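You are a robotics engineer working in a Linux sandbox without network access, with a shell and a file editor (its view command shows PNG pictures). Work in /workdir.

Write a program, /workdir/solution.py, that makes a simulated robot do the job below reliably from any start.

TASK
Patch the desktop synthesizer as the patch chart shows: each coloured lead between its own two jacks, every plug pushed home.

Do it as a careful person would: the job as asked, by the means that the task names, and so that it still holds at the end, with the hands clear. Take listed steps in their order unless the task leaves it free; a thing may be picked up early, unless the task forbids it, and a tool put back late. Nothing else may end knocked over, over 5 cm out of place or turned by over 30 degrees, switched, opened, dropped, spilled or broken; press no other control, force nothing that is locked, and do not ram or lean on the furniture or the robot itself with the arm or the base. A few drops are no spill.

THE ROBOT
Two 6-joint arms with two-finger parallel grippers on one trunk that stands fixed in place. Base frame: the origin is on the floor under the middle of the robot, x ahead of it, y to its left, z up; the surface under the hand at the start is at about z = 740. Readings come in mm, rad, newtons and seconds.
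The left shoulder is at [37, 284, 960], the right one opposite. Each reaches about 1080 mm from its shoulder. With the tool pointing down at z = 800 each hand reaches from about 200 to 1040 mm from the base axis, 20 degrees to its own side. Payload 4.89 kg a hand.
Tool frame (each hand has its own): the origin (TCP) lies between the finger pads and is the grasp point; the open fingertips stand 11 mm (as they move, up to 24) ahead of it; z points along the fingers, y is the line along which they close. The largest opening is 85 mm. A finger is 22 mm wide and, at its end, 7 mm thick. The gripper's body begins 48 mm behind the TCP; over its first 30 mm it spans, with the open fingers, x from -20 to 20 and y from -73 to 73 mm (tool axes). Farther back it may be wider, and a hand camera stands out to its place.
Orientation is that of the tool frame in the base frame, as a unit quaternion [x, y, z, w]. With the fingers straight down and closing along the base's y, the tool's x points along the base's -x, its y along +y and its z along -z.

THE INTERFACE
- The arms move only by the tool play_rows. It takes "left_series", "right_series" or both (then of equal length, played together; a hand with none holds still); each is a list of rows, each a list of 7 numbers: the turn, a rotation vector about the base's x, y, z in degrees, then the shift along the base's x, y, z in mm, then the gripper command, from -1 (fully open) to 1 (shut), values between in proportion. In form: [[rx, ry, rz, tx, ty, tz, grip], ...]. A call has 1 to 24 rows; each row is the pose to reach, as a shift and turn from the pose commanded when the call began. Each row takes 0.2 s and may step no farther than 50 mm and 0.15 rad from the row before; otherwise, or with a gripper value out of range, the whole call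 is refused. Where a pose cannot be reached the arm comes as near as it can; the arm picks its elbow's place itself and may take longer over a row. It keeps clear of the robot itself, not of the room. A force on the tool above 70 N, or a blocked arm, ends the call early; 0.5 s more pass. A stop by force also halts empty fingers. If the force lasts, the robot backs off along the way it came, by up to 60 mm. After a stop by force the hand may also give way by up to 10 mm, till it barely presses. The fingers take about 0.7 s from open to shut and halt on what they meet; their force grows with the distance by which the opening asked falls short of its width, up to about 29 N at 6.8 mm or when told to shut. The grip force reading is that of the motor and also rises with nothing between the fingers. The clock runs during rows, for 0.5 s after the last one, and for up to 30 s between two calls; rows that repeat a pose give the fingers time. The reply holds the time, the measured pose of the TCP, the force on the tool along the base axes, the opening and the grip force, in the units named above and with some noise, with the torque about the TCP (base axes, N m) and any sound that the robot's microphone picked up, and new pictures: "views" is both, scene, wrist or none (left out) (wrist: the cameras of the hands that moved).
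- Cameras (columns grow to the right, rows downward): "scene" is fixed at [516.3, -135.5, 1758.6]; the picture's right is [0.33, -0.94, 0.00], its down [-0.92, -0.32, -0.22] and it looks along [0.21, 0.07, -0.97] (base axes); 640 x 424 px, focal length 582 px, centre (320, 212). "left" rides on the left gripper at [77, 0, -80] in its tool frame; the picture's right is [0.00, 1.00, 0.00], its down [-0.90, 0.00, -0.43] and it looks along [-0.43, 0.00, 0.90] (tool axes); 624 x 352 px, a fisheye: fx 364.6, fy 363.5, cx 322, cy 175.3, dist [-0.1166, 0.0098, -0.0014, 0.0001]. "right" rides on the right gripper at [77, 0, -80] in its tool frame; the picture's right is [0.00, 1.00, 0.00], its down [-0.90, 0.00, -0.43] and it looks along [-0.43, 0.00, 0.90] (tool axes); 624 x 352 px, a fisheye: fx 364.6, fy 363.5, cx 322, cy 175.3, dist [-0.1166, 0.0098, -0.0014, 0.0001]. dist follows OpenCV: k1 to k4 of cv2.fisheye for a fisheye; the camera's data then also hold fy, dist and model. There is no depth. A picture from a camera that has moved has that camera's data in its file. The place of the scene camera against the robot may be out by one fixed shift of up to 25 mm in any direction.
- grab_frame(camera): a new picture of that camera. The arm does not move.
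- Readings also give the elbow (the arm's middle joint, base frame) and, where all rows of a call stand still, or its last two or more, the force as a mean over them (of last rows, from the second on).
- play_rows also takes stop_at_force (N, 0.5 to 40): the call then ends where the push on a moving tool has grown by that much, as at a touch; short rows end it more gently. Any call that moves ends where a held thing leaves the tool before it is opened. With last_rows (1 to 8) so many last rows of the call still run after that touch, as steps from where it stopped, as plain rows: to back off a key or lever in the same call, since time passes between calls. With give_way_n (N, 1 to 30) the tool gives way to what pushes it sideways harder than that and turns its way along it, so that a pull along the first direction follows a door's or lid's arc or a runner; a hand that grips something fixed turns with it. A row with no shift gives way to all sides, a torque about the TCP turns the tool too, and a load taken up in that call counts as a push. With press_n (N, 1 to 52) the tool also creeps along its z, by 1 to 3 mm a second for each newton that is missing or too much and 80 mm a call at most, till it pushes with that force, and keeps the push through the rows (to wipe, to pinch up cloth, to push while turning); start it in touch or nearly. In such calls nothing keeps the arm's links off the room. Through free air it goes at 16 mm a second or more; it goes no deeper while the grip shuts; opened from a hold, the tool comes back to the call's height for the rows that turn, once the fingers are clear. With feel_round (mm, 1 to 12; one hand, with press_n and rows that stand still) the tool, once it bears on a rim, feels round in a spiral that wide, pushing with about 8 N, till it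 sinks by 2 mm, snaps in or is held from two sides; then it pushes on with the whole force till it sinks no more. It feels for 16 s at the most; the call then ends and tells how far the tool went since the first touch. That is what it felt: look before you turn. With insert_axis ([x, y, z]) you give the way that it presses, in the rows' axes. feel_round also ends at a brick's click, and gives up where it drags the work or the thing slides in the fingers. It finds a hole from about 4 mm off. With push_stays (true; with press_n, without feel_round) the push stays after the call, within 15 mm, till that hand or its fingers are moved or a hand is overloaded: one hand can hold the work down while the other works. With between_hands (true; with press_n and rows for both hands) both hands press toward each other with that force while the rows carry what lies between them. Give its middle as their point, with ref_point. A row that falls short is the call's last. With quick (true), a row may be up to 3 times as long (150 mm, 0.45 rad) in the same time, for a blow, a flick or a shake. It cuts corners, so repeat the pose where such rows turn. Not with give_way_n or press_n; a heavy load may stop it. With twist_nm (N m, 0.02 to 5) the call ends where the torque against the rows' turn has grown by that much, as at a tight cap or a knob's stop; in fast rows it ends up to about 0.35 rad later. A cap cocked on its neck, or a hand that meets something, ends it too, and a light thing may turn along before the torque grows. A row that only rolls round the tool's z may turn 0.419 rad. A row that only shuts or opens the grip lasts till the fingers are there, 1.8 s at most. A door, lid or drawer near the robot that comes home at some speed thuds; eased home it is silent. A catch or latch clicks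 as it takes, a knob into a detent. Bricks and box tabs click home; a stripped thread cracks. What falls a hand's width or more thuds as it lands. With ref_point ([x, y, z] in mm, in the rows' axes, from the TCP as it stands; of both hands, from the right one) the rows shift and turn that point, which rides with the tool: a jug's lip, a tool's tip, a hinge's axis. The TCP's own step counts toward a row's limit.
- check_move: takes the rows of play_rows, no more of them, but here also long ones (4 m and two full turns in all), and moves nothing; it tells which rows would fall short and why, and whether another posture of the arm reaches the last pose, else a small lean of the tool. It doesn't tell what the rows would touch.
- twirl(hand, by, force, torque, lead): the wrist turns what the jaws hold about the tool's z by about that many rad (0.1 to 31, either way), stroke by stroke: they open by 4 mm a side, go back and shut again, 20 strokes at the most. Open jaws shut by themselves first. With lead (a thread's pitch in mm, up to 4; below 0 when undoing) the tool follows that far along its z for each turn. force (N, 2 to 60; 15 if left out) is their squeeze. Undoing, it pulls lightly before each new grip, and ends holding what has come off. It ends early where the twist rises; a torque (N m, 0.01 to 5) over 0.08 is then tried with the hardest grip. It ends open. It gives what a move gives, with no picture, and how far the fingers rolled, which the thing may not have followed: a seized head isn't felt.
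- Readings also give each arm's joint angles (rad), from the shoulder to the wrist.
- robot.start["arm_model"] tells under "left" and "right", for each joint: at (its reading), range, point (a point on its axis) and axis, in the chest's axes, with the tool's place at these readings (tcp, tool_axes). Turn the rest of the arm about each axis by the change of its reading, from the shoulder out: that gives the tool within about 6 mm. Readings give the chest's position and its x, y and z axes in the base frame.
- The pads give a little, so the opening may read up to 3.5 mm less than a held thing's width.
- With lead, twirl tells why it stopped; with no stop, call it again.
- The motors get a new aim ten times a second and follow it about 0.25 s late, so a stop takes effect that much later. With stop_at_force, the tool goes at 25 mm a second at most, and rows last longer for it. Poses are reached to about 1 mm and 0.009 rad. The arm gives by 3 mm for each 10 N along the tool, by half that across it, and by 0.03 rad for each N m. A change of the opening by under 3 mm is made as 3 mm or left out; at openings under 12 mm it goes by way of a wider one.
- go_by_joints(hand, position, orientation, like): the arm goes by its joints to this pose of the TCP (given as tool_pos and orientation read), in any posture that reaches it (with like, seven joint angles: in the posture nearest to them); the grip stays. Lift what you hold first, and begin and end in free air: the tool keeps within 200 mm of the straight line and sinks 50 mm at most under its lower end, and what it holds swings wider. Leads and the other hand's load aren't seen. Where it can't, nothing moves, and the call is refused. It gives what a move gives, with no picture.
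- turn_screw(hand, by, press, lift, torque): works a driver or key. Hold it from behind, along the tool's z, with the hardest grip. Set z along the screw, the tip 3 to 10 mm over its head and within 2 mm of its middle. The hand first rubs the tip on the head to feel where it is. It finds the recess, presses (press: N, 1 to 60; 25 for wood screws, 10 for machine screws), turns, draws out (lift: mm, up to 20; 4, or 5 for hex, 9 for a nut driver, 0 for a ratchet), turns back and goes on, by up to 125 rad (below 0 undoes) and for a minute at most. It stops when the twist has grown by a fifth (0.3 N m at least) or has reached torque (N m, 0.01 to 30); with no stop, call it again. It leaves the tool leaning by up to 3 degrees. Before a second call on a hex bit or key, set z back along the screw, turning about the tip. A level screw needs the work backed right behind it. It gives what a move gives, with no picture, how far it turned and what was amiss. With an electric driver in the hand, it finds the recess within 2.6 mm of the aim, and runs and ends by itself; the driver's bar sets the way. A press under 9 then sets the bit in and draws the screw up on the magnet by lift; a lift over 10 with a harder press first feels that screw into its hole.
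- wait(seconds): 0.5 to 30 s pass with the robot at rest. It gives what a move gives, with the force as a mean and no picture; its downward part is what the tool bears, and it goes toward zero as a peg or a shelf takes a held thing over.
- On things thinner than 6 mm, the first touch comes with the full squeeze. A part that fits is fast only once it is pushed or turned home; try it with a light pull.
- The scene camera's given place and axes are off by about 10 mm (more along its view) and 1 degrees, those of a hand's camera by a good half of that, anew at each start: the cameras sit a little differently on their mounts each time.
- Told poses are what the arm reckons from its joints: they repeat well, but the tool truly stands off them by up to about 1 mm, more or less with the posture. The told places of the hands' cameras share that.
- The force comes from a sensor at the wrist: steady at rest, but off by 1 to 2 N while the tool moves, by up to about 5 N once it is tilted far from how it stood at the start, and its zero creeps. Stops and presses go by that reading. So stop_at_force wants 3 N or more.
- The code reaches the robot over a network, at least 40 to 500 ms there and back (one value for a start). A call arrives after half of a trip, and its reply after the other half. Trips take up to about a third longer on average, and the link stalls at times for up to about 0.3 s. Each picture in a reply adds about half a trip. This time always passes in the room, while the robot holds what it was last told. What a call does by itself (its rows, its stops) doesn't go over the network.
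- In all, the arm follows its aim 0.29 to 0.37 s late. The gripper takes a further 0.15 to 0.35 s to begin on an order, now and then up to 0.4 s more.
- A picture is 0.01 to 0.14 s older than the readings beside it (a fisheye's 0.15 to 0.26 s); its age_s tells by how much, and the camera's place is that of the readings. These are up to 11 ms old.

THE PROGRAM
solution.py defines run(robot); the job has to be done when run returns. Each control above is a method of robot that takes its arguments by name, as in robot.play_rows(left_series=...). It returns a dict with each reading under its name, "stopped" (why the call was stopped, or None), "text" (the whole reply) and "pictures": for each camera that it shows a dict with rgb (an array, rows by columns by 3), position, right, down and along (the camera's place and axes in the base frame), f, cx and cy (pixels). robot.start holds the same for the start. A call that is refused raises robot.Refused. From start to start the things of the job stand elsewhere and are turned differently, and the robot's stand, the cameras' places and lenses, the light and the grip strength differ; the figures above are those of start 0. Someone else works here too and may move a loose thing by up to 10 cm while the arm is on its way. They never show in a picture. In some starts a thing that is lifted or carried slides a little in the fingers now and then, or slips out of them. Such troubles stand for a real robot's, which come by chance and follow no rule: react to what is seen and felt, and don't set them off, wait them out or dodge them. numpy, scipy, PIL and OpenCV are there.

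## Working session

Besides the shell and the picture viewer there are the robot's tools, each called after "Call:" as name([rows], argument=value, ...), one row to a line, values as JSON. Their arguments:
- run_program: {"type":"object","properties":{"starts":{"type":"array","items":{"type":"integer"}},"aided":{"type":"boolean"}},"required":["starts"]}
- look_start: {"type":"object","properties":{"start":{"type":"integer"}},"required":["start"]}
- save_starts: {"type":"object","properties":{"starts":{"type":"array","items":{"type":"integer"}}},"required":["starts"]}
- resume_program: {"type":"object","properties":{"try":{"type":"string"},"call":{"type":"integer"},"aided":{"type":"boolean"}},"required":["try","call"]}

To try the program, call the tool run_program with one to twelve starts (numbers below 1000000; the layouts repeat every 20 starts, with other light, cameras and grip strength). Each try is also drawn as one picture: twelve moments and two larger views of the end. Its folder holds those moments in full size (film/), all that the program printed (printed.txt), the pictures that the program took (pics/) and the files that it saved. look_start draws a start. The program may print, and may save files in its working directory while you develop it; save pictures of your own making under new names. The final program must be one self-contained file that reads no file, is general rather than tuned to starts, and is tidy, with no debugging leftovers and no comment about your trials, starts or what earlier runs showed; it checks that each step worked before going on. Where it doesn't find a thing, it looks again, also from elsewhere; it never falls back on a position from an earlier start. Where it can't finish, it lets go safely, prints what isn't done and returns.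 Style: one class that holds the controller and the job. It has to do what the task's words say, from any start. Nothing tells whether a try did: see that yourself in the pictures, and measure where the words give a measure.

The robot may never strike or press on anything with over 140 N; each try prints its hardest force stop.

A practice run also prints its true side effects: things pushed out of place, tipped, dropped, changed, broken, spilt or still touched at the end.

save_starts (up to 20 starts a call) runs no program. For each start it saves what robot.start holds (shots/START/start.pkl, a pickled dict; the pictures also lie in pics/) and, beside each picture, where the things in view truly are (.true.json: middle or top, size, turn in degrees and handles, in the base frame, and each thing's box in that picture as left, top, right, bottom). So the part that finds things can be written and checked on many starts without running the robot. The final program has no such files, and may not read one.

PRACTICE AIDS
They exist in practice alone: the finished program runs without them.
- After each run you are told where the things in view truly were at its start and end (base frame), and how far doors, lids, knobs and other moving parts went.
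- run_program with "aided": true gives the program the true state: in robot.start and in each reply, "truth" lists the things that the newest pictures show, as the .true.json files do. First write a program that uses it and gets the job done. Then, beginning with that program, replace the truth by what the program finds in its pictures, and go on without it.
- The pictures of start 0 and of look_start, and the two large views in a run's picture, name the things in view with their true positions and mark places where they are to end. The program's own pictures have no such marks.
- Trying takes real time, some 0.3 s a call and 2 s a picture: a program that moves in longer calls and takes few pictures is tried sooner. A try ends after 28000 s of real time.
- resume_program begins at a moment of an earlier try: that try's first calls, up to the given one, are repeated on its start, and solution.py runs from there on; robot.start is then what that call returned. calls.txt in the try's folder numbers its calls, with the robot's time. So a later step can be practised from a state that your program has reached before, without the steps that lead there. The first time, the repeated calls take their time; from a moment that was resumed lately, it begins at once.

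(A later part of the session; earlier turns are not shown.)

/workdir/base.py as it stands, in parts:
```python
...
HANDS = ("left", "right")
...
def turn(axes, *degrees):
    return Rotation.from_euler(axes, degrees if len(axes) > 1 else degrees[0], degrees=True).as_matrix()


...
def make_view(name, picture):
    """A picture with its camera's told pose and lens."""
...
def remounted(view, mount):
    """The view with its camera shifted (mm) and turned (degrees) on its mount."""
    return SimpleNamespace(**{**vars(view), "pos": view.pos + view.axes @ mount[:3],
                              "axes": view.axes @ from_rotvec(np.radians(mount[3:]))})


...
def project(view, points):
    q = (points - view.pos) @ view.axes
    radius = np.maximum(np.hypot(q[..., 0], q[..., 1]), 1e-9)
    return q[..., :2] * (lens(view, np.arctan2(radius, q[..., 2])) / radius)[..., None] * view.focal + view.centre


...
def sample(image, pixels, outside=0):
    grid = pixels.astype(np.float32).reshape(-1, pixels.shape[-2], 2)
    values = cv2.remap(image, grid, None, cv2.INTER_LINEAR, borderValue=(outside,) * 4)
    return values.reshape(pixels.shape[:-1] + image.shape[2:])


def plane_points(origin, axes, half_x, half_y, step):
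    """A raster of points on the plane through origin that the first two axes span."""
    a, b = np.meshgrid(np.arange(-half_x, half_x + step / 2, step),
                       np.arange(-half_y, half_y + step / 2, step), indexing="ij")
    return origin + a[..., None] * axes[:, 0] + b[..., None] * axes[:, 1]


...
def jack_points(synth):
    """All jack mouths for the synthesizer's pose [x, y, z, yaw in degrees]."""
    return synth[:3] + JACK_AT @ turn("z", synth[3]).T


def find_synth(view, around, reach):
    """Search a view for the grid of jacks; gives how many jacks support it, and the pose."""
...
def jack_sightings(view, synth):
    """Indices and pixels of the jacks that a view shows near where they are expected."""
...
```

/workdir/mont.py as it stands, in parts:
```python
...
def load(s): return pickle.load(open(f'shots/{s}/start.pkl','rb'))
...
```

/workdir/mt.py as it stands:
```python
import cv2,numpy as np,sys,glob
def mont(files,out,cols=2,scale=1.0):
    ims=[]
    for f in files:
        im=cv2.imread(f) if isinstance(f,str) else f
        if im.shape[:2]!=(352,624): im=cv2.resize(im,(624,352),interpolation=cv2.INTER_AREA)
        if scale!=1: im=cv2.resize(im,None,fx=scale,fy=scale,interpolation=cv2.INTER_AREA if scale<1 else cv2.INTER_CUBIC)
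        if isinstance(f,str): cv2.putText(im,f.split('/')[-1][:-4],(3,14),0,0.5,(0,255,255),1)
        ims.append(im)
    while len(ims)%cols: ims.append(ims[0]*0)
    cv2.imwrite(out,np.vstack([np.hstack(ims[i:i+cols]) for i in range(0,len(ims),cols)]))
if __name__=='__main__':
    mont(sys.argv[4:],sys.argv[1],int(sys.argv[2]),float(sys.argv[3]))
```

Call:
run_program(starts=[3,4,9,13,15,18], aided=true)

```text
start 3: the program ran to its end; ended at 29 s after 10 calls; force stops 0; side effects: none; picture: runs/008_start3/film.png
truly, at the start (base frame, mm): red synth lead middle [795.0, -324.0, 743.0]; red mini plug middle [676.0, -300.0, 746.0], turned 109.0 degrees; red mini plug middle [689.0, -338.0, 746.0], turned 109.0 degrees; blue synth lead middle [699.0, 180.0, 747.0]; blue mini plug middle [590.0, 226.0, 746.0], turned 76.0 degrees; blue mini plug middle [580.0, 188.0, 746.0], turned 75.0 degrees; yellow synth lead middle [716.0, -296.0, 742.0]; yellow mini plug middle [599.0, -319.0, 746.0], turned 111.0 degrees; yellow mini plug middle [613.0, -357.0, 746.0], turned 111.0 degrees; green synth lead middle [808.0, 207.0, 743.0]; green mini plug middle [698.0, 162.0, 746.0], turned 124.0 degrees; green mini plug middle [718.0, 127.0, 746.0], turned 116.0 degrees; white synth lead middle [793.0, 210.0, 745.0]; white mini plug middle [680.0, 247.0, 746.0], turned 86.0 degrees; white mini plug middle [672.0, 207.0, 746.0], turned 81.0 degrees; valve middle [631.0, 420.0, 791.0], turned -90.0 degrees
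truly, at the end (base frame, mm): red synth lead middle [795.0, -324.0, 743.0]; red mini plug middle [676.0, -300.0, 746.0], turned 109.0 degrees; red mini plug middle [689.0, -338.0, 746.0], turned 109.0 degrees; blue synth lead middle [699.0, 180.0, 747.0]; blue mini plug middle [590.0, 226.0, 746.0], turned 76.0 degrees; blue mini plug middle [580.0, 188.0, 746.0], turned 75.0 degrees; yellow synth lead middle [716.0, -296.0, 742.0]; yellow mini plug middle [599.0, -319.0, 746.0], turned 111.0 degrees; yellow mini plug middle [613.0, -357.0, 746.0], turned 111.0 degrees; green synth lead middle [808.0, 207.0, 743.0]; green mini plug middle [698.0, 162.0, 746.0], turned 124.0 degrees; green mini plug middle [718.0, 127.0, 746.0], turned 116.0 degrees; white synth lead middle [793.0, 210.0, 745.0]; white mini plug middle [680.0, 247.0, 746.0], turned 86.0 degrees; white mini plug middle [672.0, 207.0, 746.0], turned 81.0 degrees; desktop synthesizer middle [682.0, -84.0, 772.0], turned -86.0 degrees
Fri Dec 25 15:49:43 2026
leads left 2.2 None [ 0.2 -0.2 -0.4] [-0.6, 0.2, 1.0] [0.072, 0.764, 0.0, 0.895, 1.22, 1.539, 0.065]
synth right 5.0 None [ 0.1 -0.1 -0.1] [-0.5, -1.3, 1.8] [0.284, 0.759, 0.0, 1.037, 1.491, 1.504, 0.208]
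16.5 [683.21046853 -84.88879327 790.           4.27260296]
synth right 8.0 None [-0.8 -0.3  0.6] [0.5, 0.5, 0.1] [0.286, 0.459, 0.0, 1.717, 2.292, 1.534, -0.714]
synth left 8.0 None [ 0.  -0.3  0.2] [0.3, -0.1, 0.3] [0.15, 0.194, 0.0, 1.918, 2.222, 1.62, 0.162]
synth right 11.3 None [ 0.  -0.6 -0.4] [0.8, 0.0, -1.8] [0.483, 0.525, 0.0, 1.991, 3.011, 1.927, 0.579]
synth left 11.3 None [-0.2 -0.2 -0. ] [0.1, -0.8, 0.6] [-0.148, 0.496, 0.0, 1.599, 1.815, 1.22, -0.351]
chart right 13.8 None [ 0.  -0.6  0.1] [-0.5, 0.2, -2.1] [0.349, 0.442, 0.0, 1.724, 2.897, 1.756, 0.204]
leads right 16.9 None [-0.6 -0.2  0.8] [-0.9, -0.5, 1.9] [-0.148, 0.641, 0.0, 1.107, 1.306, 1.632, -0.134]
synth left 19.9 None [ 0.1 -0.5 -0.1] [-0.5, 0.4, 0.9] [0.476, 0.956, 0.0, 0.688, 1.372, 1.408, 0.525]
16.5 [679.20636847 -77.11225557 790.           4.28610057]
synth left 23.0 None [ 0.4 -0.4  0.5] [-0.1, -0.1, -0.1] [0.534, 0.656, 0.0, 1.389, 2.164, 1.581, -0.321]
synth right 23.0 None [ 0.2 -0.1  0.1] [0.4, 0.1, -0.4] [-0.183, 0.093, 0.0, 2.042, 2.255, 1.576, -0.168]
synth left 26.3 None [0.1 0.1 0.2] [0.4, 1.0, 0.5] [0.744, 0.731, 0.0, 1.529, 2.573, 2.093, 0.993]
synth right 26.3 None [-0.3 -0.1 -0. ] [-1.1, 0.2, 2.0] [-0.394, 0.508, 0.0, 1.557, 1.705, 1.297, -0.597]
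chart left 28.8 None [ 0.3 -0.3 -0.2] [0.3, 0.0, -0.3] [0.606, 0.656, 0.0, 1.347, 2.628, 2.014, 0.536]
Fri Dec 25 15:50:28 2026

start 4: the program ran to its end; ended at 28 s after 10 calls; force stops 0; side effects: none; picture: runs/008_start4/film.png
truly, at the start (base frame, mm): red synth lead middle [772.0, -391.0, 742.0]; red mini plug middle [658.0, -364.0, 746.0], turned 82.0 degrees; red mini plug middle [652.0, -403.0, 746.0], turned 82.0 degrees; blue synth lead middle [885.0, 162.0, 743.0]; blue mini plug middle [766.0, 171.0, 746.0], turned 95.0 degrees; blue mini plug middle [769.0, 131.0, 746.0], turned 99.0 degrees; yellow synth lead middle [890.0, -464.0, 742.0]; yellow mini plug middle [775.0, -429.0, 746.0], turned 83.0 degrees; yellow mini plug middle [770.0, -469.0, 746.0], turned 83.0 degrees; green synth lead middle [790.0, 126.0, 742.0]; green mini plug middle [668.0, 105.0, 746.0], turned 110.0 degrees; green mini plug middle [688.0, 70.0, 746.0], turned 104.0 degrees; white synth lead middle [872.0, 241.0, 742.0]; white mini plug middle [753.0, 247.0, 746.0], turned 97.0 degrees; white mini plug middle [758.0, 207.0, 746.0], turned 97.0 degrees; valve middle [661.0, 370.0, 791.0], turned -90.0 degrees
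truly, at the end (base frame, mm): red synth lead middle [772.0, -391.0, 742.0]; red mini plug middle [658.0, -364.0, 746.0], turned 82.0 degrees; red mini plug middle [652.0, -403.0, 746.0], turned 82.0 degrees; blue synth lead middle [885.0, 162.0, 743.0]; blue mini plug middle [766.0, 171.0, 746.0], turned 95.0 degrees; blue mini plug middle [769.0, 131.0, 746.0], turned 99.0 degrees; yellow synth lead middle [890.0, -464.0, 742.0]; yellow mini plug middle [775.0, -429.0, 746.0], turned 83.0 degrees; yellow mini plug middle [770.0, -469.0, 746.0], turned 83.0 degrees; green synth lead middle [790.0, 126.0, 742.0]; green mini plug middle [668.0, 105.0, 746.0], turned 110.0 degrees; green mini plug middle [688.0, 70.0, 746.0], turned 104.0 degrees; white synth lead middle [872.0, 241.0, 742.0]; white mini plug middle [753.0, 247.0, 746.0], turned 97.0 degrees; white mini plug middle [758.0, 207.0, 746.0], turned 97.0 degrees; desktop synthesizer middle [811.0, -147.0, 772.0], turned -85.0 degrees
Fri Dec 25 15:50:27 2026
leads left 2.7 None [-18.9   1.    4.2] [0.3, -0.6, -1.2] [0.136, 1.185, 0.0, 0.084, 0.86, 1.517, 0.122]
synth right 5.0 None [ 0.  -0.2  0.5] [-0.2, -0.2, 0.2] [0.183, 0.963, 0.0, 0.663, 1.316, 1.539, 0.105]
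16.0 [ 813.80678589 -152.77036907  790.            5.74389105]
synth right 8.1 None [ 0.2 -0.2  0.4] [0.2, 0.2, 0.3] [0.141, 0.651, 0.0, 1.395, 2.152, 1.517, -0.887]
synth left 8.1 None [-18.8   0.6   4.4] [0.5, 0.0, 0.1] [0.229, 0.457, 0.0, 1.55, 2.143, 1.632, 0.239]
synth right 11.1 None [-0.2 -0.1 -0.1] [0.0, -0.5, 0.4] [0.278, 0.642, 0.0, 1.784, 2.981, 1.813, 0.368]
synth left 11.1 None [-19.1   1.1   5.1] [-0.1, -1.3, -1.5] [-0.042, 0.738, 0.0, 1.19, 1.717, 1.183, -0.225]
chart right 13.4 None [ 0.3  0.1 -0. ] [-0.6, -0.6, 0.4] [0.187, 0.62, 0.0, 1.436, 2.806, 1.634, 0.065]
leads right 16.6 None [-1.4 -0.  -0.4] [0.3, 0.4, 0.4] [-0.204, 1.223, 0.0, 0.021, 0.81, 1.655, -0.185]
synth left 19.3 None [-21.2  92.5  -2.7] [0.1, -0.6, -0.8] [0.38, 1.286, 0.0, 0.052, 1.15, 1.368, 0.4]
17.0 [ 814.60314943 -146.14826022  790.            5.04356911]
synth left 22.4 None [-21.3  92.9  -2.2] [0.0, -0.4, 0.0] [0.403, 0.817, 0.0, 1.115, 2.066, 1.461, -0.515]
synth right 22.4 None [ 0.3  0.  -0.2] [0.5, -0.1, 0.2] [-0.253, 0.389, 0.0, 1.658, 2.166, 1.571, -0.237]
synth left 25.5 None [-20.9  92.3  -2.4] [-0.8, 0.4, 1.0] [0.614, 0.85, 0.0, 1.384, 2.724, 2.035, 0.744]
synth right 25.5 None [-0.5 -0.3 -0.2] [-0.3, -0.5, -0.2] [-0.41, 0.857, 0.0, 0.951, 1.443, 1.302, -0.614]
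chart left 27.8 None [-21.3  93.   -1.7] [-0.3, -0.1, 0.7] [0.48, 0.81, 0.0, 1.136, 2.707, 1.887, 0.335]
Fri Dec 25 15:51:03 2026

start 9: the program ran to its end; ended at 28 s after 10 calls; force stops 0; side effects: none; picture: runs/008_start9/film.png
truly, at the start (base frame, mm): red synth lead middle [716.0, -159.0, 742.0]; red mini plug middle [596.0, -152.0, 746.0], turned 96.0 degrees; red mini plug middle [601.0, -191.0, 746.0], turned 96.0 degrees; blue synth lead middle [728.0, 345.0, 743.0]; blue mini plug middle [610.0, 327.0, 746.0], turned 109.0 degrees; blue mini plug middle [623.0, 289.0, 746.0], turned 109.0 degrees; yellow synth lead middle [711.0, -287.0, 742.0]; yellow mini plug middle [596.0, -256.0, 746.0], turned 85.0 degrees; yellow mini plug middle [592.0, -296.0, 746.0], turned 85.0 degrees; green synth lead middle [790.0, 192.0, 742.0]; green mini plug middle [693.0, 263.0, 746.0], turned 63.0 degrees; green mini plug middle [675.0, 227.0, 746.0], turned 63.0 degrees; white synth lead middle [819.0, 348.0, 743.0]; white mini plug middle [704.0, 380.0, 746.0], turned 83.0 degrees; white mini plug middle [700.0, 340.0, 746.0], turned 84.0 degrees; valve middle [611.0, 520.0, 791.0], turned -90.0 degrees
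truly, at the end (base frame, mm): red synth lead middle [716.0, -159.0, 742.0]; red mini plug middle [596.0, -152.0, 746.0], turned 96.0 degrees; red mini plug middle [601.0, -191.0, 746.0], turned 96.0 degrees; blue synth lead middle [728.0, 345.0, 743.0]; blue mini plug middle [610.0, 327.0, 746.0], turned 109.0 degrees; blue mini plug middle [623.0, 289.0, 746.0], turned 109.0 degrees; yellow synth lead middle [711.0, -287.0, 742.0]; yellow mini plug middle [596.0, -256.0, 746.0], turned 85.0 degrees; yellow mini plug middle [592.0, -296.0, 746.0], turned 85.0 degrees; green synth lead middle [790.0, 192.0, 742.0]; green mini plug middle [693.0, 263.0, 746.0], turned 63.0 degrees; green mini plug middle [675.0, 227.0, 746.0], turned 63.0 degrees; white synth lead middle [819.0, 348.0, 743.0]; white mini plug middle [704.0, 380.0, 746.0], turned 83.0 degrees; white mini plug middle [700.0, 340.0, 746.0], turned 84.0 degrees; patch chart middle [998.0, 0.0, 923.0], turned -90.0 degrees
Fri Dec 25 15:49:45 2026
leads left 2.6 None [ 0.5  0.2 -0.1] [-0.6, 1.5, 1.0] [-0.066, 0.951, 0.0, 0.557, 1.061, 1.597, -0.061]
synth right 5.5 None [ 0.2  0.2 -0.9] [1.2, -0.6, -0.7] [0.375, 1.274, 0.0, 0.054, 1.038, 1.447, 0.398]
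16.5 [784.46435339   6.58239173 790.          -3.24860725]
synth right 8.3 None [-0.5  0.   0.1] [-0.1, 0.4, 0.1] [0.382, 0.749, 0.0, 1.225, 2.093, 1.564, -0.492]
synth left 8.3 None [0.3 0.1 0.1] [0.5, -0.2, -0.2] [-0.03, 0.346, 0.0, 1.717, 2.182, 1.593, -0.014]
synth right 11.4 None [0.3 0.1 0.3] [0.2, 0.2, -0.3] [0.565, 0.775, 0.0, 1.471, 2.655, 2.019, 0.792]
synth left 11.4 None [-0.   0.8 -0. ] [-0.4, 0.2, -0.5] [-0.251, 0.723, 0.0, 1.206, 1.611, 1.25, -0.449]
chart right 13.7 None [-0.2 -0.1 -0. ] [0.2, 2.1, -0.1] [0.443, 0.74, 0.0, 1.21, 2.635, 1.902, 0.379]
leads right 16.7 None [-0.4 -0.6  0.5] [1.7, -0.2, -0.3] [-0.021, 1.016, 0.0, 0.429, 1.002, 1.578, -0.017]
synth left 19.4 None [0.1 0.  0.2] [-0.6, 0.6, 0.8] [0.337, 1.176, 0.0, 0.25, 1.122, 1.484, 0.265]
16.0 [789.35563656  10.24548779 790.          -3.14884087]
synth left 22.3 None [-0.4  0.5 -0.1] [0.4, 0.1, -0.1] [0.346, 0.733, 0.0, 1.251, 2.101, 1.543, -0.642]
synth right 22.3 None [0.1 0.4 0.1] [-0.5, 0.3, -0.2] [0.0, 0.361, 0.0, 1.696, 2.178, 1.599, 0.016]
synth left 25.4 None [ 0.3  0.2 -0.1] [0.9, -1.4, 0.2] [0.515, 0.74, 0.0, 1.564, 2.777, 1.95, 0.627]
synth right 25.4 None [-0.5 -0.2  0.2] [1.9, 1.5, -0.3] [-0.227, 0.73, 0.0, 1.194, 1.614, 1.243, -0.429]
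chart left 27.7 None [0.  0.4 0.4] [0.4, -1.4, -0.5] [0.401, 0.717, 0.0, 1.26, 2.698, 1.805, 0.258]
Fri Dec 25 15:50:26 2026

start 13: the program ran to its end; ended at 29 s after 10 calls; force stops 0; side effects: none; picture: runs/008_start13/film.png
truly, at the start (base frame, mm): red synth lead middle [797.0, -346.0, 742.0]; red mini plug middle [685.0, -303.0, 746.0], turned 79.0 degrees; red mini plug middle [678.0, -342.0, 746.0], turned 79.0 degrees; blue synth lead middle [940.0, 210.0, 742.0]; blue mini plug middle [826.0, 240.0, 746.0], turned 86.0 degrees; blue mini plug middle [819.0, 194.0, 746.0], turned 92.0 degrees; yellow synth lead middle [879.0, -405.0, 742.0]; yellow mini plug middle [762.0, -378.0, 746.0], turned 86.0 degrees; yellow mini plug middle [760.0, -417.0, 746.0], turned 87.0 degrees; green synth lead middle [853.0, 177.0, 743.0]; green mini plug middle [736.0, 139.0, 746.0], turned 116.0 degrees; green mini plug middle [762.0, 107.0, 746.0], turned 116.0 degrees; white synth lead middle [768.0, 233.0, 742.0]; white mini plug middle [653.0, 264.0, 746.0], turned 84.0 degrees; white mini plug middle [649.0, 225.0, 746.0], turned 84.0 degrees; valve middle [661.0, 420.0, 791.0], turned -90.0 degrees
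truly, at the end (base frame, mm): red synth lead middle [797.0, -346.0, 742.0]; red mini plug middle [685.0, -303.0, 746.0], turned 79.0 degrees; red mini plug middle [678.0, -342.0, 746.0], turned 79.0 degrees; blue synth lead middle [940.0, 210.0, 742.0]; blue mini plug middle [826.0, 240.0, 746.0], turned 86.0 degrees; blue mini plug middle [819.0, 194.0, 746.0], turned 92.0 degrees; yellow synth lead middle [879.0, -405.0, 742.0]; yellow mini plug middle [762.0, -378.0, 746.0], turned 86.0 degrees; yellow mini plug middle [760.0, -417.0, 746.0], turned 87.0 degrees; green synth lead middle [853.0, 177.0, 743.0]; green mini plug middle [736.0, 139.0, 746.0], turned 116.0 degrees; green mini plug middle [762.0, 107.0, 746.0], turned 116.0 degrees; white synth lead middle [768.0, 233.0, 742.0]; white mini plug middle [653.0, 264.0, 746.0], turned 84.0 degrees; white mini plug middle [649.0, 225.0, 746.0], turned 84.0 degrees; desktop synthesizer middle [788.0, -101.0, 772.0], turned -83.0 degrees
Fri Dec 25 15:49:57 2026
leads left 3.0 None [ 0.4 -0.2  0.4] [0.6, 0.3, -0.4] [0.058, 1.185, 0.0, 0.094, 0.836, 1.545, 0.049]
synth right 5.8 None [ 0.2 -0.1 -0.5] [-0.4, 0.0, 0.3] [0.265, 1.04, 0.0, 0.515, 1.243, 1.529, 0.126]
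17.0 [787.51773522 -94.71173454 790.           6.95146772]
synth right 9.0 None [-0.3 -0.1  0.4] [-0.1, 0.5, 0.2] [0.227, 0.642, 0.0, 1.41, 2.164, 1.525, -0.82]
synth left 9.0 None [ 0.3 -0.5  0.1] [0.2, -0.2, 0.5] [0.138, 0.41, 0.0, 1.621, 2.143, 1.614, 0.15]
synth right 12.1 None [-0.3 -0.6  0.2] [1.0, 0.5, 0.8] [0.377, 0.646, 0.0, 1.772, 2.957, 1.854, 0.438]
synth left 12.1 None [-0.3 -0.   0.4] [1.1, 0.1, 0.4] [-0.115, 0.726, 0.0, 1.21, 1.667, 1.208, -0.318]
chart right 14.5 None [-0.3 -0.8  0.2] [0.4, 0.8, -0.1] [0.274, 0.614, 0.0, 1.442, 2.8, 1.674, 0.117]
leads right 17.5 None [-0.7 -0.5  0.2] [-0.1, 0.5, 0.0] [-0.143, 0.986, 0.0, 0.489, 1.035, 1.625, -0.127]
synth left 20.5 None [-0.9 51.7 -3.7] [0.6, 0.8, 0.0] [0.368, 1.29, 0.0, 0.04, 1.087, 1.386, 0.429]
16.5 [ 782.4959608  -103.90570894  790.            6.57139714]
synth left 23.4 None [-1.8 51.7 -3.3] [0.6, 0.0, 0.2] [0.426, 0.803, 0.0, 1.136, 2.059, 1.518, -0.436]
synth right 23.4 None [-0.4  0.  -0.3] [0.0, 0.7, 0.2] [-0.195, 0.318, 0.0, 1.759, 2.196, 1.574, -0.182]
synth left 26.6 None [-1.5 51.6 -3.9] [0.2, -0.1, 2.2] [0.628, 0.841, 0.0, 1.367, 2.618, 2.049, 0.836]
synth right 26.6 None [-1.  -0.4 -0.1] [-0.2, 0.8, -0.8] [-0.377, 0.747, 0.0, 1.152, 1.545, 1.288, -0.578]
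chart left 28.9 None [-1.  52.1 -4. ] [-0.4, -0.6, 2.1] [0.497, 0.796, 0.0, 1.129, 2.616, 1.937, 0.417]
Fri Dec 25 15:50:40 2026

start 15: the program ran to its end; ended at 25 s after 10 calls; force stops 0; side effects: none; picture: runs/008_start15/film.png
truly, at the start (base frame, mm): red synth lead middle [679.0, -211.0, 742.0]; red mini plug middle [564.0, -242.0, 746.0], turned 115.0 degrees; red mini plug middle [580.0, -278.0, 746.0], turned 115.0 degrees; blue synth lead middle [666.0, 90.0, 742.0]; blue mini plug middle [549.0, 115.0, 746.0], turned 87.0 degrees; blue mini plug middle [547.0, 75.0, 746.0], turned 87.0 degrees; yellow synth lead middle [692.0, -371.0, 742.0]; yellow mini plug middle [572.0, -365.0, 746.0], turned 97.0 degrees; yellow mini plug middle [577.0, -404.0, 746.0], turned 97.0 degrees; green synth lead middle [836.0, 90.0, 742.0]; green mini plug middle [719.0, 97.0, 746.0], turned 90.0 degrees; green mini plug middle [719.0, 57.0, 746.0], turned 90.0 degrees; white synth lead middle [836.0, 227.0, 742.0]; white mini plug middle [719.0, 254.0, 746.0], turned 87.0 degrees; white mini plug middle [717.0, 214.0, 746.0], turned 87.0 degrees; desktop synthesizer middle [737.0, -147.0, 772.0], turned -93.0 degrees
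truly, at the end (base frame, mm): red synth lead middle [679.0, -211.0, 742.0]; red mini plug middle [564.0, -242.0, 746.0], turned 115.0 degrees; red mini plug middle [580.0, -278.0, 746.0], turned 115.0 degrees; blue synth lead middle [666.0, 90.0, 742.0]; blue mini plug middle [549.0, 115.0, 746.0], turned 87.0 degrees; blue mini plug middle [547.0, 75.0, 746.0], turned 87.0 degrees; yellow synth lead middle [692.0, -371.0, 742.0]; yellow mini plug middle [572.0, -365.0, 746.0], turned 97.0 degrees; yellow mini plug middle [577.0, -404.0, 746.0], turned 97.0 degrees; green synth lead middle [836.0, 90.0, 742.0]; green mini plug middle [719.0, 97.0, 746.0], turned 90.0 degrees; green mini plug middle [719.0, 57.0, 746.0], turned 90.0 degrees; white synth lead middle [836.0, 227.0, 742.0]; white mini plug middle [719.0, 254.0, 746.0], turned 87.0 degrees; white mini plug middle [717.0, 214.0, 746.0], turned 87.0 degrees; patch chart middle [948.0, -150.0, 923.0], turned -90.0 degrees
Fri Dec 25 15:49:41 2026
leads left 2.3 None [-0.5 -0.1 -0.2] [-0.5, 1.5, -1.1] [0.145, 0.852, 0.0, 0.74, 1.152, 1.51, 0.131]
synth right 4.3 None [-0.5 -0.4 -0.3] [-0.6, 0.3, 0.3] [0.197, 0.717, 0.0, 1.114, 1.524, 1.497, 0.236]
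15.5 [ 733.79730654 -145.24926255  790.           -2.80181675]
synth right 7.0 None [-0.5 -0.2  0.1] [-0.1, 0.9, 0.9] [0.19, 0.501, 0.0, 1.648, 2.262, 1.538, -0.693]
synth left 7.0 None [-0.4  0.4  0. ] [0.4, -0.8, 0.4] [0.236, 0.346, 0.0, 1.714, 2.164, 1.623, 0.246]
synth right 9.8 None [-0.2 -0.3  0. ] [0.7, -1.0, 0.4] [0.384, 0.559, 0.0, 1.925, 2.969, 1.939, 0.602]
synth left 9.8 None [-0.5  0.2 -0.3] [-0.1, 0.9, -0.7] [-0.052, 0.616, 0.0, 1.408, 1.782, 1.192, -0.246]
chart right 11.9 None [ 0.1 -0.2 -0. ] [0.4, 0.2, 0.3] [0.253, 0.485, 0.0, 1.655, 2.866, 1.775, 0.218]
leads right 14.7 None [-0.3 -0.2  0.6] [0.1, 1.3, -0.7] [-0.215, 0.787, 0.0, 0.855, 1.204, 1.66, -0.192]
synth left 17.5 None [-1.5 35.6 -2.7] [0.1, 1.3, -1.0] [0.473, 1.278, 0.0, 0.059, 1.079, 1.412, 0.394]
16.0 [ 735.82724485 -148.13524662  790.           -3.410682  ]
synth left 20.2 None [-1.9 36.5 -3.2] [0.5, -0.9, 0.8] [0.508, 0.792, 0.0, 1.157, 2.066, 1.518, -0.496]
synth right 20.2 None [-0.4 -0.5 -0.1] [0.1, 0.4, 0.2] [-0.295, 0.215, 0.0, 1.895, 2.232, 1.566, -0.283]
synth left 23.1 None [-1.9 35.5 -2.9] [0.5, -2.5, 2.8] [0.702, 0.813, 0.0, 1.426, 2.688, 2.016, 0.775]
synth right 23.1 None [-0.5  0.1 -0.1] [-0.7, 2.3, 0.3] [-0.456, 0.665, 0.0, 1.292, 1.581, 1.319, -0.654]
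chart left 25.1 None [-1.4 35.6 -3. ] [0.6, -2.9, 2.3] [0.576, 0.782, 0.0, 1.157, 2.651, 1.883, 0.372]
Fri Dec 25 15:50:21 2026

start 18: the program ran to its end; ended at 33 s after 10 calls; force stops 0; side effects: none; picture: runs/008_start18/film.png
truly, at the start (base frame, mm): red synth lead middle [848.0, -305.0, 742.0]; red mini plug middle [729.0, -288.0, 746.0], turned 91.0 degrees; red mini plug middle [730.0, -328.0, 746.0], turned 91.0 degrees; blue synth lead middle [937.0, 218.0, 743.0]; blue mini plug middle [817.0, 215.0, 746.0], turned 101.0 degrees; blue mini plug middle [826.0, 176.0, 746.0], turned 102.0 degrees; yellow synth lead middle [940.0, -428.0, 742.0]; yellow mini plug middle [835.0, -371.0, 746.0], turned 71.0 degrees; yellow mini plug middle [822.0, -408.0, 746.0], turned 71.0 degrees; green synth lead middle [857.0, 178.0, 744.0]; green mini plug middle [738.0, 163.0, 746.0], turned 103.0 degrees; green mini plug middle [750.0, 126.0, 746.0], turned 107.0 degrees; white synth lead middle [788.0, 186.0, 742.0]; white mini plug middle [687.0, 250.0, 746.0], turned 69.0 degrees; white mini plug middle [671.0, 213.0, 746.0], turned 67.0 degrees; valve middle [661.0, 420.0, 791.0], turned -90.0 degrees
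truly, at the end (base frame, mm): red synth lead middle [848.0, -305.0, 742.0]; red mini plug middle [729.0, -288.0, 746.0], turned 91.0 degrees; red mini plug middle [730.0, -328.0, 746.0], turned 91.0 degrees; blue synth lead middle [937.0, 218.0, 743.0]; blue mini plug middle [817.0, 215.0, 746.0], turned 101.0 degrees; blue mini plug middle [826.0, 176.0, 746.0], turned 102.0 degrees; yellow synth lead middle [940.0, -428.0, 742.0]; yellow mini plug middle [835.0, -371.0, 746.0], turned 71.0 degrees; yellow mini plug middle [822.0, -408.0, 746.0], turned 71.0 degrees; green synth lead middle [857.0, 178.0, 744.0]; green mini plug middle [738.0, 163.0, 746.0], turned 103.0 degrees; green mini plug middle [750.0, 126.0, 746.0], turned 107.0 degrees; white synth lead middle [788.0, 186.0, 742.0]; white mini plug middle [687.0, 250.0, 746.0], turned 69.0 degrees; white mini plug middle [671.0, 213.0, 746.0], turned 67.0 degrees; desktop synthesizer middle [824.0, -97.0, 772.0], turned -93.0 degrees
Fri Dec 25 15:50:32 2026
leads left 3.0 None [-35.4   6.3  14. ] [-1.4, 0.5, -1.2] [0.079, 1.19, 0.0, 0.047, 0.848, 1.538, 0.07]
synth right 6.1 None [-0.1 -0.1 -0.7] [-0.6, -0.2, 0.0] [0.215, 1.203, 0.0, 0.197, 1.1, 1.489, 0.264]
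17.0 [ 830.19841367 -101.17282402  790.           -3.46696039]
synth right 9.5 None [0.4 0.3 0.1] [-0.1, -0.4, -0.1] [0.225, 0.728, 0.0, 1.264, 2.11, 1.546, -0.641]
synth left 9.5 None [-35.6   6.1  14.7] [0.6, 0.1, -0.6] [0.141, 0.391, 0.0, 1.63, 2.189, 1.625, 0.147]
synth right 13.0 None [-0.3 -0.3  0.1] [1.3, -0.4, -1.3] [0.393, 0.731, 0.0, 1.583, 2.796, 1.946, 0.62]
synth left 13.0 None [-35.9   6.4  14.7] [-1.0, -0.4, -0.7] [-0.12, 0.7, 0.0, 1.229, 1.714, 1.194, -0.3]
chart right 15.7 None [-0.1 -0.4 -0.5] [0.7, -0.5, -1.5] [0.283, 0.712, 0.0, 1.272, 2.702, 1.806, 0.255]
leads right 18.9 None [ 0.4 19.7  3. ] [0.3, -0.5, -0.2] [-0.12, 1.192, 0.0, 0.072, 0.902, 1.616, -0.11]
synth left 22.5 None [-37.   61.4  10.5] [-1.2, 0.7, -0.3] [0.375, 1.279, 0.0, 0.024, 1.098, 1.442, 0.288]
16.5 [825.8707877  -92.55299053 790.          -2.89640674]
synth left 26.9 None [-37.2  60.2  10.3] [0.3, -0.5, -0.4] [0.37, 0.754, 0.0, 1.203, 2.105, 1.454, -0.63]
synth right 26.9 None [ 0.8 19.7  2.6] [0.5, 0.5, -0.1] [-0.134, 0.389, 0.0, 1.681, 2.265, 1.58, -0.119]
synth left 30.4 None [-37.2  60.3  10.5] [1.4, -0.2, -1.0] [0.571, 0.775, 0.0, 1.522, 2.859, 1.979, 0.625]
synth right 30.4 None [ 0.7 19.5  2.4] [-0.3, -0.3, 0.2] [-0.328, 0.794, 0.0, 1.077, 1.606, 1.241, -0.503]
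chart left 33.0 None [-37.   61.1  10.8] [1.0, -1.0, -1.9] [0.445, 0.752, 0.0, 1.223, 2.784, 1.801, 0.253]
Fri Dec 25 15:51:09 2026
```

```bash
cd /workdir; ls runs; grep -h 'Dec' runs/*/printed.txt; cat $(ls -d runs/* | tail -1)/printed.txt
```

```text
002_start1
003_start0
004_start0
005_start0
006_start0
008_start13
008_start15
008_start18
008_start3
008_start4
008_start9
Fri Dec 25 15:49:57 2026
Fri Dec 25 15:50:40 2026
Fri Dec 25 15:49:41 2026
Fri Dec 25 15:50:21 2026
Fri Dec 25 15:50:32 2026
Fri Dec 25 15:51:09 2026
Fri Dec 25 15:49:43 2026
Fri Dec 25 15:50:28 2026
Fri Dec 25 15:50:27 2026
Fri Dec 25 15:51:03 2026
Fri Dec 25 15:49:45 2026
Fri Dec 25 15:50:26 2026
Fri Dec 25 15:49:45 2026
leads left 2.6 None [ 0.5  0.2 -0.1] [-0.6, 1.5, 1.0] [-0.066, 0.951, 0.0, 0.557, 1.061, 1.597, -0.061]
synth right 5.5 None [ 0.2  0.2 -0.9] [1.2, -0.6, -0.7] [0.375, 1.274, 0.0, 0.054, 1.038, 1.447, 0.398]
16.5 [784.46435339   6.58239173 790.          -3.24860725]
synth right 8.3 None [-0.5  0.   0.1] [-0.1, 0.4, 0.1] [0.382, 0.749, 0.0, 1.225, 2.093, 1.564, -0.492]
synth left 8.3 None [0.3 0.1 0.1] [0.5, -0.2, -0.2] [-0.03, 0.346, 0.0, 1.717, 2.182, 1.593, -0.014]
synth right 11.4 None [0.3 0.1 0.3] [0.2, 0.2, -0.3] [0.565, 0.775, 0.0, 1.471, 2.655, 2.019, 0.792]
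synth left 11.4 None [-0.   0.8 -0. ] [-0.4, 0.2, -0.5] [-0.251, 0.723, 0.0, 1.206, 1.611, 1.25, -0.449]
chart right 13.7 None [-0.2 -0.1 -0. ] [0.2, 2.1, -0.1] [0.443, 0.74, 0.0, 1.21, 2.635, 1.902, 0.379]
leads right 16.7 None [-0.4 -0.6  0.5] [1.7, -0.2, -0.3] [-0.021, 1.016, 0.0, 0.429, 1.002, 1.578, -0.017]
synth left 19.4 None [0.1 0.  0.2] [-0.6, 0.6, 0.8] [0.337, 1.176, 0.0, 0.25, 1.122, 1.484, 0.265]
16.0 [789.35563656  10.24548779 790.          -3.14884087]
synth left 22.3 None [-0.4  0.5 -0.1] [0.4, 0.1, -0.1] [0.346, 0.733, 0.0, 1.251, 2.101, 1.543, -0.642]
synth right 22.3 None [0.1 0.4 0.1] [-0.5, 0.3, -0.2] [0.0, 0.361, 0.0, 1.696, 2.178, 1.599, 0.016]
synth left 25.4 None [ 0.3  0.2 -0.1] [0.9, -1.4, 0.2] [0.515, 0.74, 0.0, 1.564, 2.777, 1.95, 0.627]
synth right 25.4 None [-0.5 -0.2  0.2] [1.9, 1.5, -0.3] [-0.227, 0.73, 0.0, 1.194, 1.614, 1.243, -0.429]
chart left 27.7 None [0.  0.4 0.4] [0.4, -1.4, -0.5] [0.401, 0.717, 0.0, 1.26, 2.698, 1.805, 0.258]
Fri Dec 25 15:50:26 2026
```

```bash
cd /workdir; grep -h -o '{"name": "patch chart"[^}]*}' shots/*/pics/*.true.json | head -5; python3 - <<'E'
import pickle,cv2,numpy as np
from mt import mont
ims=[]
for s in (3,18):
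    log=pickle.load(open(f'runs/008_start{s}/log.pkl','rb'))
    for tag,r in log:
        for t in r.get('truth',[]):
            if 'chart' in t['name']: print(s,t)
        for c,p in r.get('pictures',{}).items():
            if s==3 or tag=='chart': ims.append(p['rgb'][:,:,::-1].copy())
for s in (9,15):
    log=pickle.load(open(f'runs/008_start{s}/log.pkl','rb'))
    print([t for t in log[-1][1]['truth'] if 'chart' in t['name']])
mont(ims,'tmp/a.png',3,0.85)
E
```

```text
[{'name': 'patch chart', 'centre': [998.0, 0.0, 923.0], 'size': [420.0, 193.0, 265.0], 'yaw': -90.0, 'tilt': 0, 'foot_top_z': [790.0, 1055.0]}]
[{'name': 'patch chart', 'centre': [948.0, -150.0, 923.0], 'size': [420.0, 193.0, 265.0], 'yaw': -90.0, 'tilt': 0, 'foot_top_z': [790.0, 1055.0]}]
```

View /workdir/tmp/a.png

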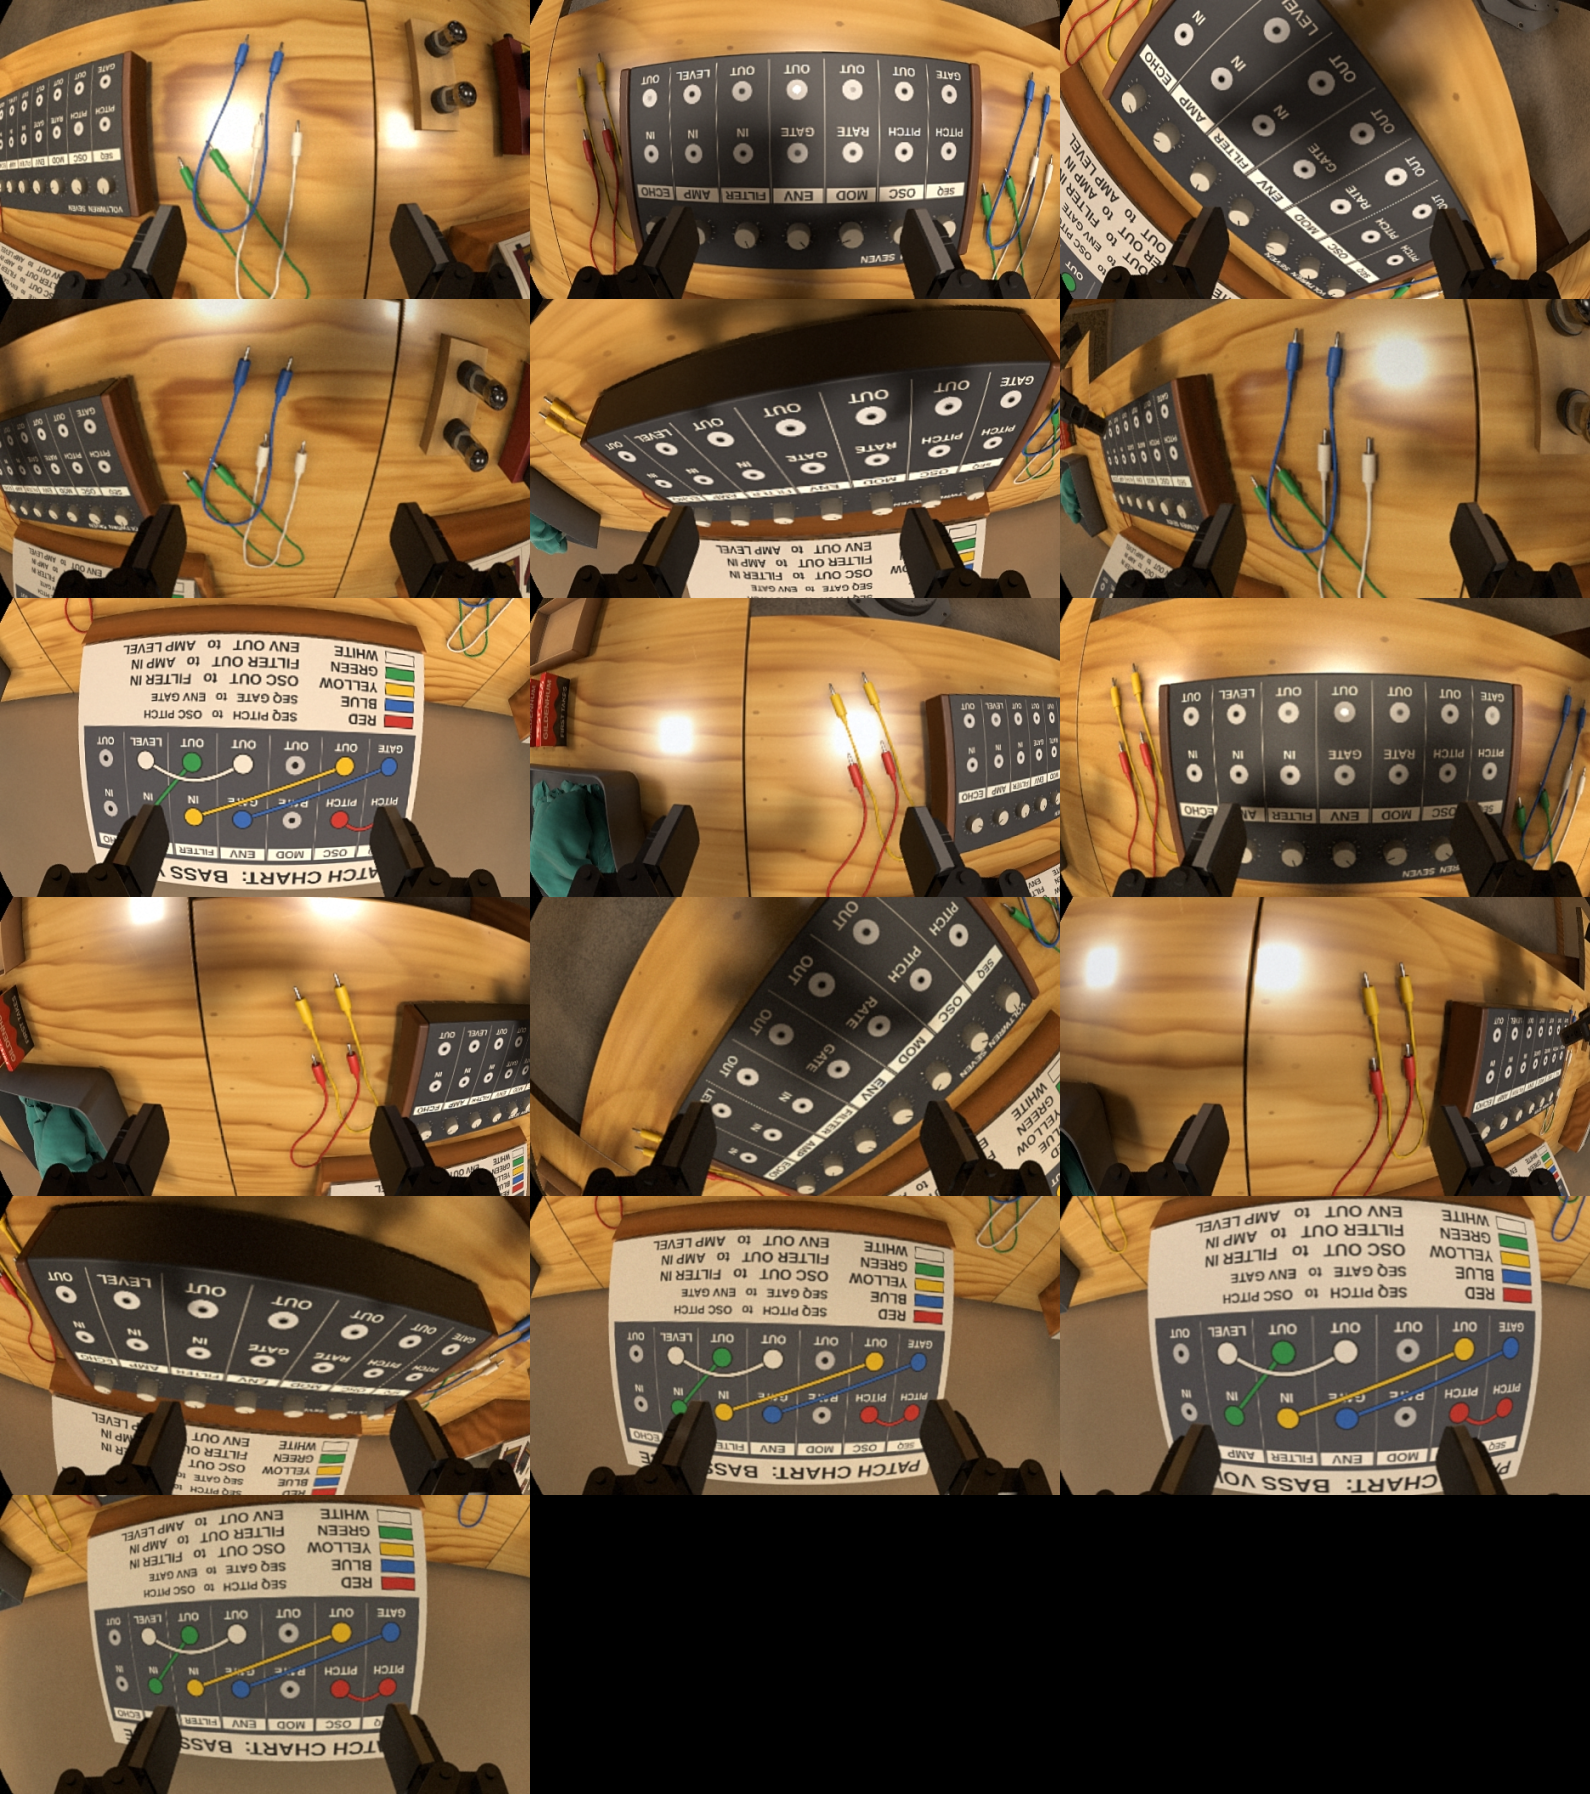

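```bash
cd /workdir; cat >> base.py <<'E'


def calibrate(views, synth):
    """The camera's true seat on the hand, and the synthesizer's pose, from several views of its jacks."""
    mount = np.zeros(6)
    for _ in range(2):
        seen = [(view, *jack_sightings(remounted(view, mount), synth)) for view in views]

        def misfit(x):
            jacks = jack_points(x[6:])
            errors = [(project(remounted(view, x[:6]), jacks[index]) - pixels).ravel() for view, index, pixels in seen]
            return np.concatenate(errors + [x[:3] / 30, x[3:6] / 3])

        fit = least_squares(misfit, np.concatenate([mount, synth]), loss="soft_l1", f_scale=0.3)
        mount, synth = fit.x[:6], fit.x[6:]
    return mount, synth, min(len(index) for _, index, _ in seen), np.median(abs(fit.fun))
E
cat > dataset.py <<'E'
from base import *
import pickle,glob,time
def survey(run):
    log=pickle.load(open(run+'/log.pkl','rb')); out={}
    truth=[t for t in log[0][1]['truth']]
    for h,sl in (('right',log[1:5]),('left',log[6:10])):
        views=[make_view(h,r['pictures'][h]) for _,r in sl]
        n,sy=find_synth(views[0],np.array([720,0,790.]),(300,500))
        mount,sy,k,e=calibrate(views[:3],sy)
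        lv=[log[i][1]['pictures'][h] for i in ((5,7,8) if h=='right' else (0,2,3))]
        out[h]=dict(mount=mount,synth=sy,k=k,e=e,chart=remounted(views[3],mount),panel=[remounted(v,mount) for v in views[:3]],leads=[remounted(make_view(h,p),mount) for p in lv])
    out['truth']=truth
    return out
if __name__=='__main__':
    D={}
    for run in sorted(glob.glob('runs/008_*')):
        t=time.time(); o=D[run]=survey(run)
        for h in HANDS: print(run,h,o[h]['mount'].round(2),o[h]['synth'].round(2),o[h]['k'],round(o[h]['e'],2),round(time.time()-t,1))
    pickle.dump(D,open('tmp/survey.pkl','wb'))
E
python3 dataset.py
cat > t6.py <<'E'
from base import *
import pickle
D=pickle.load(open('tmp/survey.pkl','rb'))
o=D['runs/008_start9']
best=[]
for lean in (20,25,28,30,32,35):
  for x0 in range(895,925,2):
    A=turn('y',lean)@np.array([[0,0,1.],[0,-1,0],[-1,0,0]])  # down, right, normal
    org=np.array([x0,0,790.])-A[:,0]*150
    P=plane_points(org,A,100,130,2)
    a,b=[sample(o[h]['chart'].rgb,project(o[h]['chart'],P)).astype(np.float32).mean(2) for h in HANDS]
    c=sample(o['left']['panel'][2].rgb,project(o['left']['panel'][2],P)).astype(np.float32).mean(2)
    m=c>0
    best.append((np.corrcoef(a.ravel(),b.ravel())[0,1],np.corrcoef(a[m],c[m])[0,1],lean,x0))
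best.sort(key=lambda b:-b[0]-b[1]); print(best[:5])
lean,x0=best[0][2:]
A=turn('y',lean)@np.array([[0,0,1.],[0,-1,0],[-1,0,0]]); org=np.array([x0,0,790.])-A[:,0]*150
P=plane_points(org,A,200,250,0.5)
cv2.imwrite('tmp/a.png',sample(o['left']['chart'].rgb,project(o['left']['chart'],P))[:,:,::-1])
E
python3 t6.py
```

```text
runs/008_start13 left [ 2.92  5.1  -2.42 -0.07 -0.05 -0.36] [ 787.69 -101.09  791.1     6.9 ] 13 0.13 0.5
runs/008_start13 right [-3.09 -0.65  4.36 -0.17 -0.62  0.1 ] [ 788.3  -100.28  790.36    6.78] 12 0.08 0.5
runs/008_start15 left [-0.22  0.25  1.21 -0.47  0.41 -0.63] [ 738.17 -145.69  791.78   -2.77] 13 0.11 0.5
runs/008_start15 right [-1.09  2.14  2.19 -0.52  0.05  0.18] [ 737.83 -146.42  790.31   -2.95] 12 0.07 0.5
runs/008_start18 left [-0.97 -2.9  -3.73 -0.24 -0.66  0.7 ] [823.16 -97.73 791.19  -3.62] 14 0.11 0.6
runs/008_start18 right [ 1.94 -7.07  9.97 -0.19  0.32 -0.03] [824.27 -97.28 789.6   -3.42] 12 0.09 0.6
runs/008_start3 left [-5.27  0.5  -0.78 -0.43 -0.35 -0.17] [681.73 -83.87 791.59   4.42] 12 0.08 0.5
runs/008_start3 right [ 3.46 -0.2  -1.99  0.26 -0.27 -0.35] [681.66 -82.77 789.64   4.59] 12 0.08 0.5
runs/008_start4 left [-0.23 -4.01 -1.19 -0.06 -0.12  0.02] [ 810.89 -147.58  790.03    4.85] 12 0.12 0.5
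runs/008_start4 right [ 8.78 -2.77  2.95 -0.37 -0.43  0.58] [ 811.78 -146.47  789.48    5.13] 11 0.14 0.5
runs/008_start9 left [-1.4  -3.44  1.91 -0.23  0.17  0.1 ] [786.49   9.56 791.77  -3.31] 12 0.1 0.5
runs/008_start9 right [ 2.2  -0.07 -6.35 -0.38  0.26 -0.02] [786.64   9.44 789.    -3.16] 12 0.14 0.5
[(np.float64(0.8563006692549621), np.float64(0.42166874346881505), 30, 897), (np.float64(0.8609796779154055), np.float64(0.413713668237206), 28, 899), (np.float64(0.8701585893250493), np.float64(0.4035397833893781), 32, 895), (np.float64(0.8609016804124363), np.float64(0.3914981696504445), 25, 903), (np.float64(0.8622693580357126), np.float64(0.3884012747017667), 30, 895)]
```

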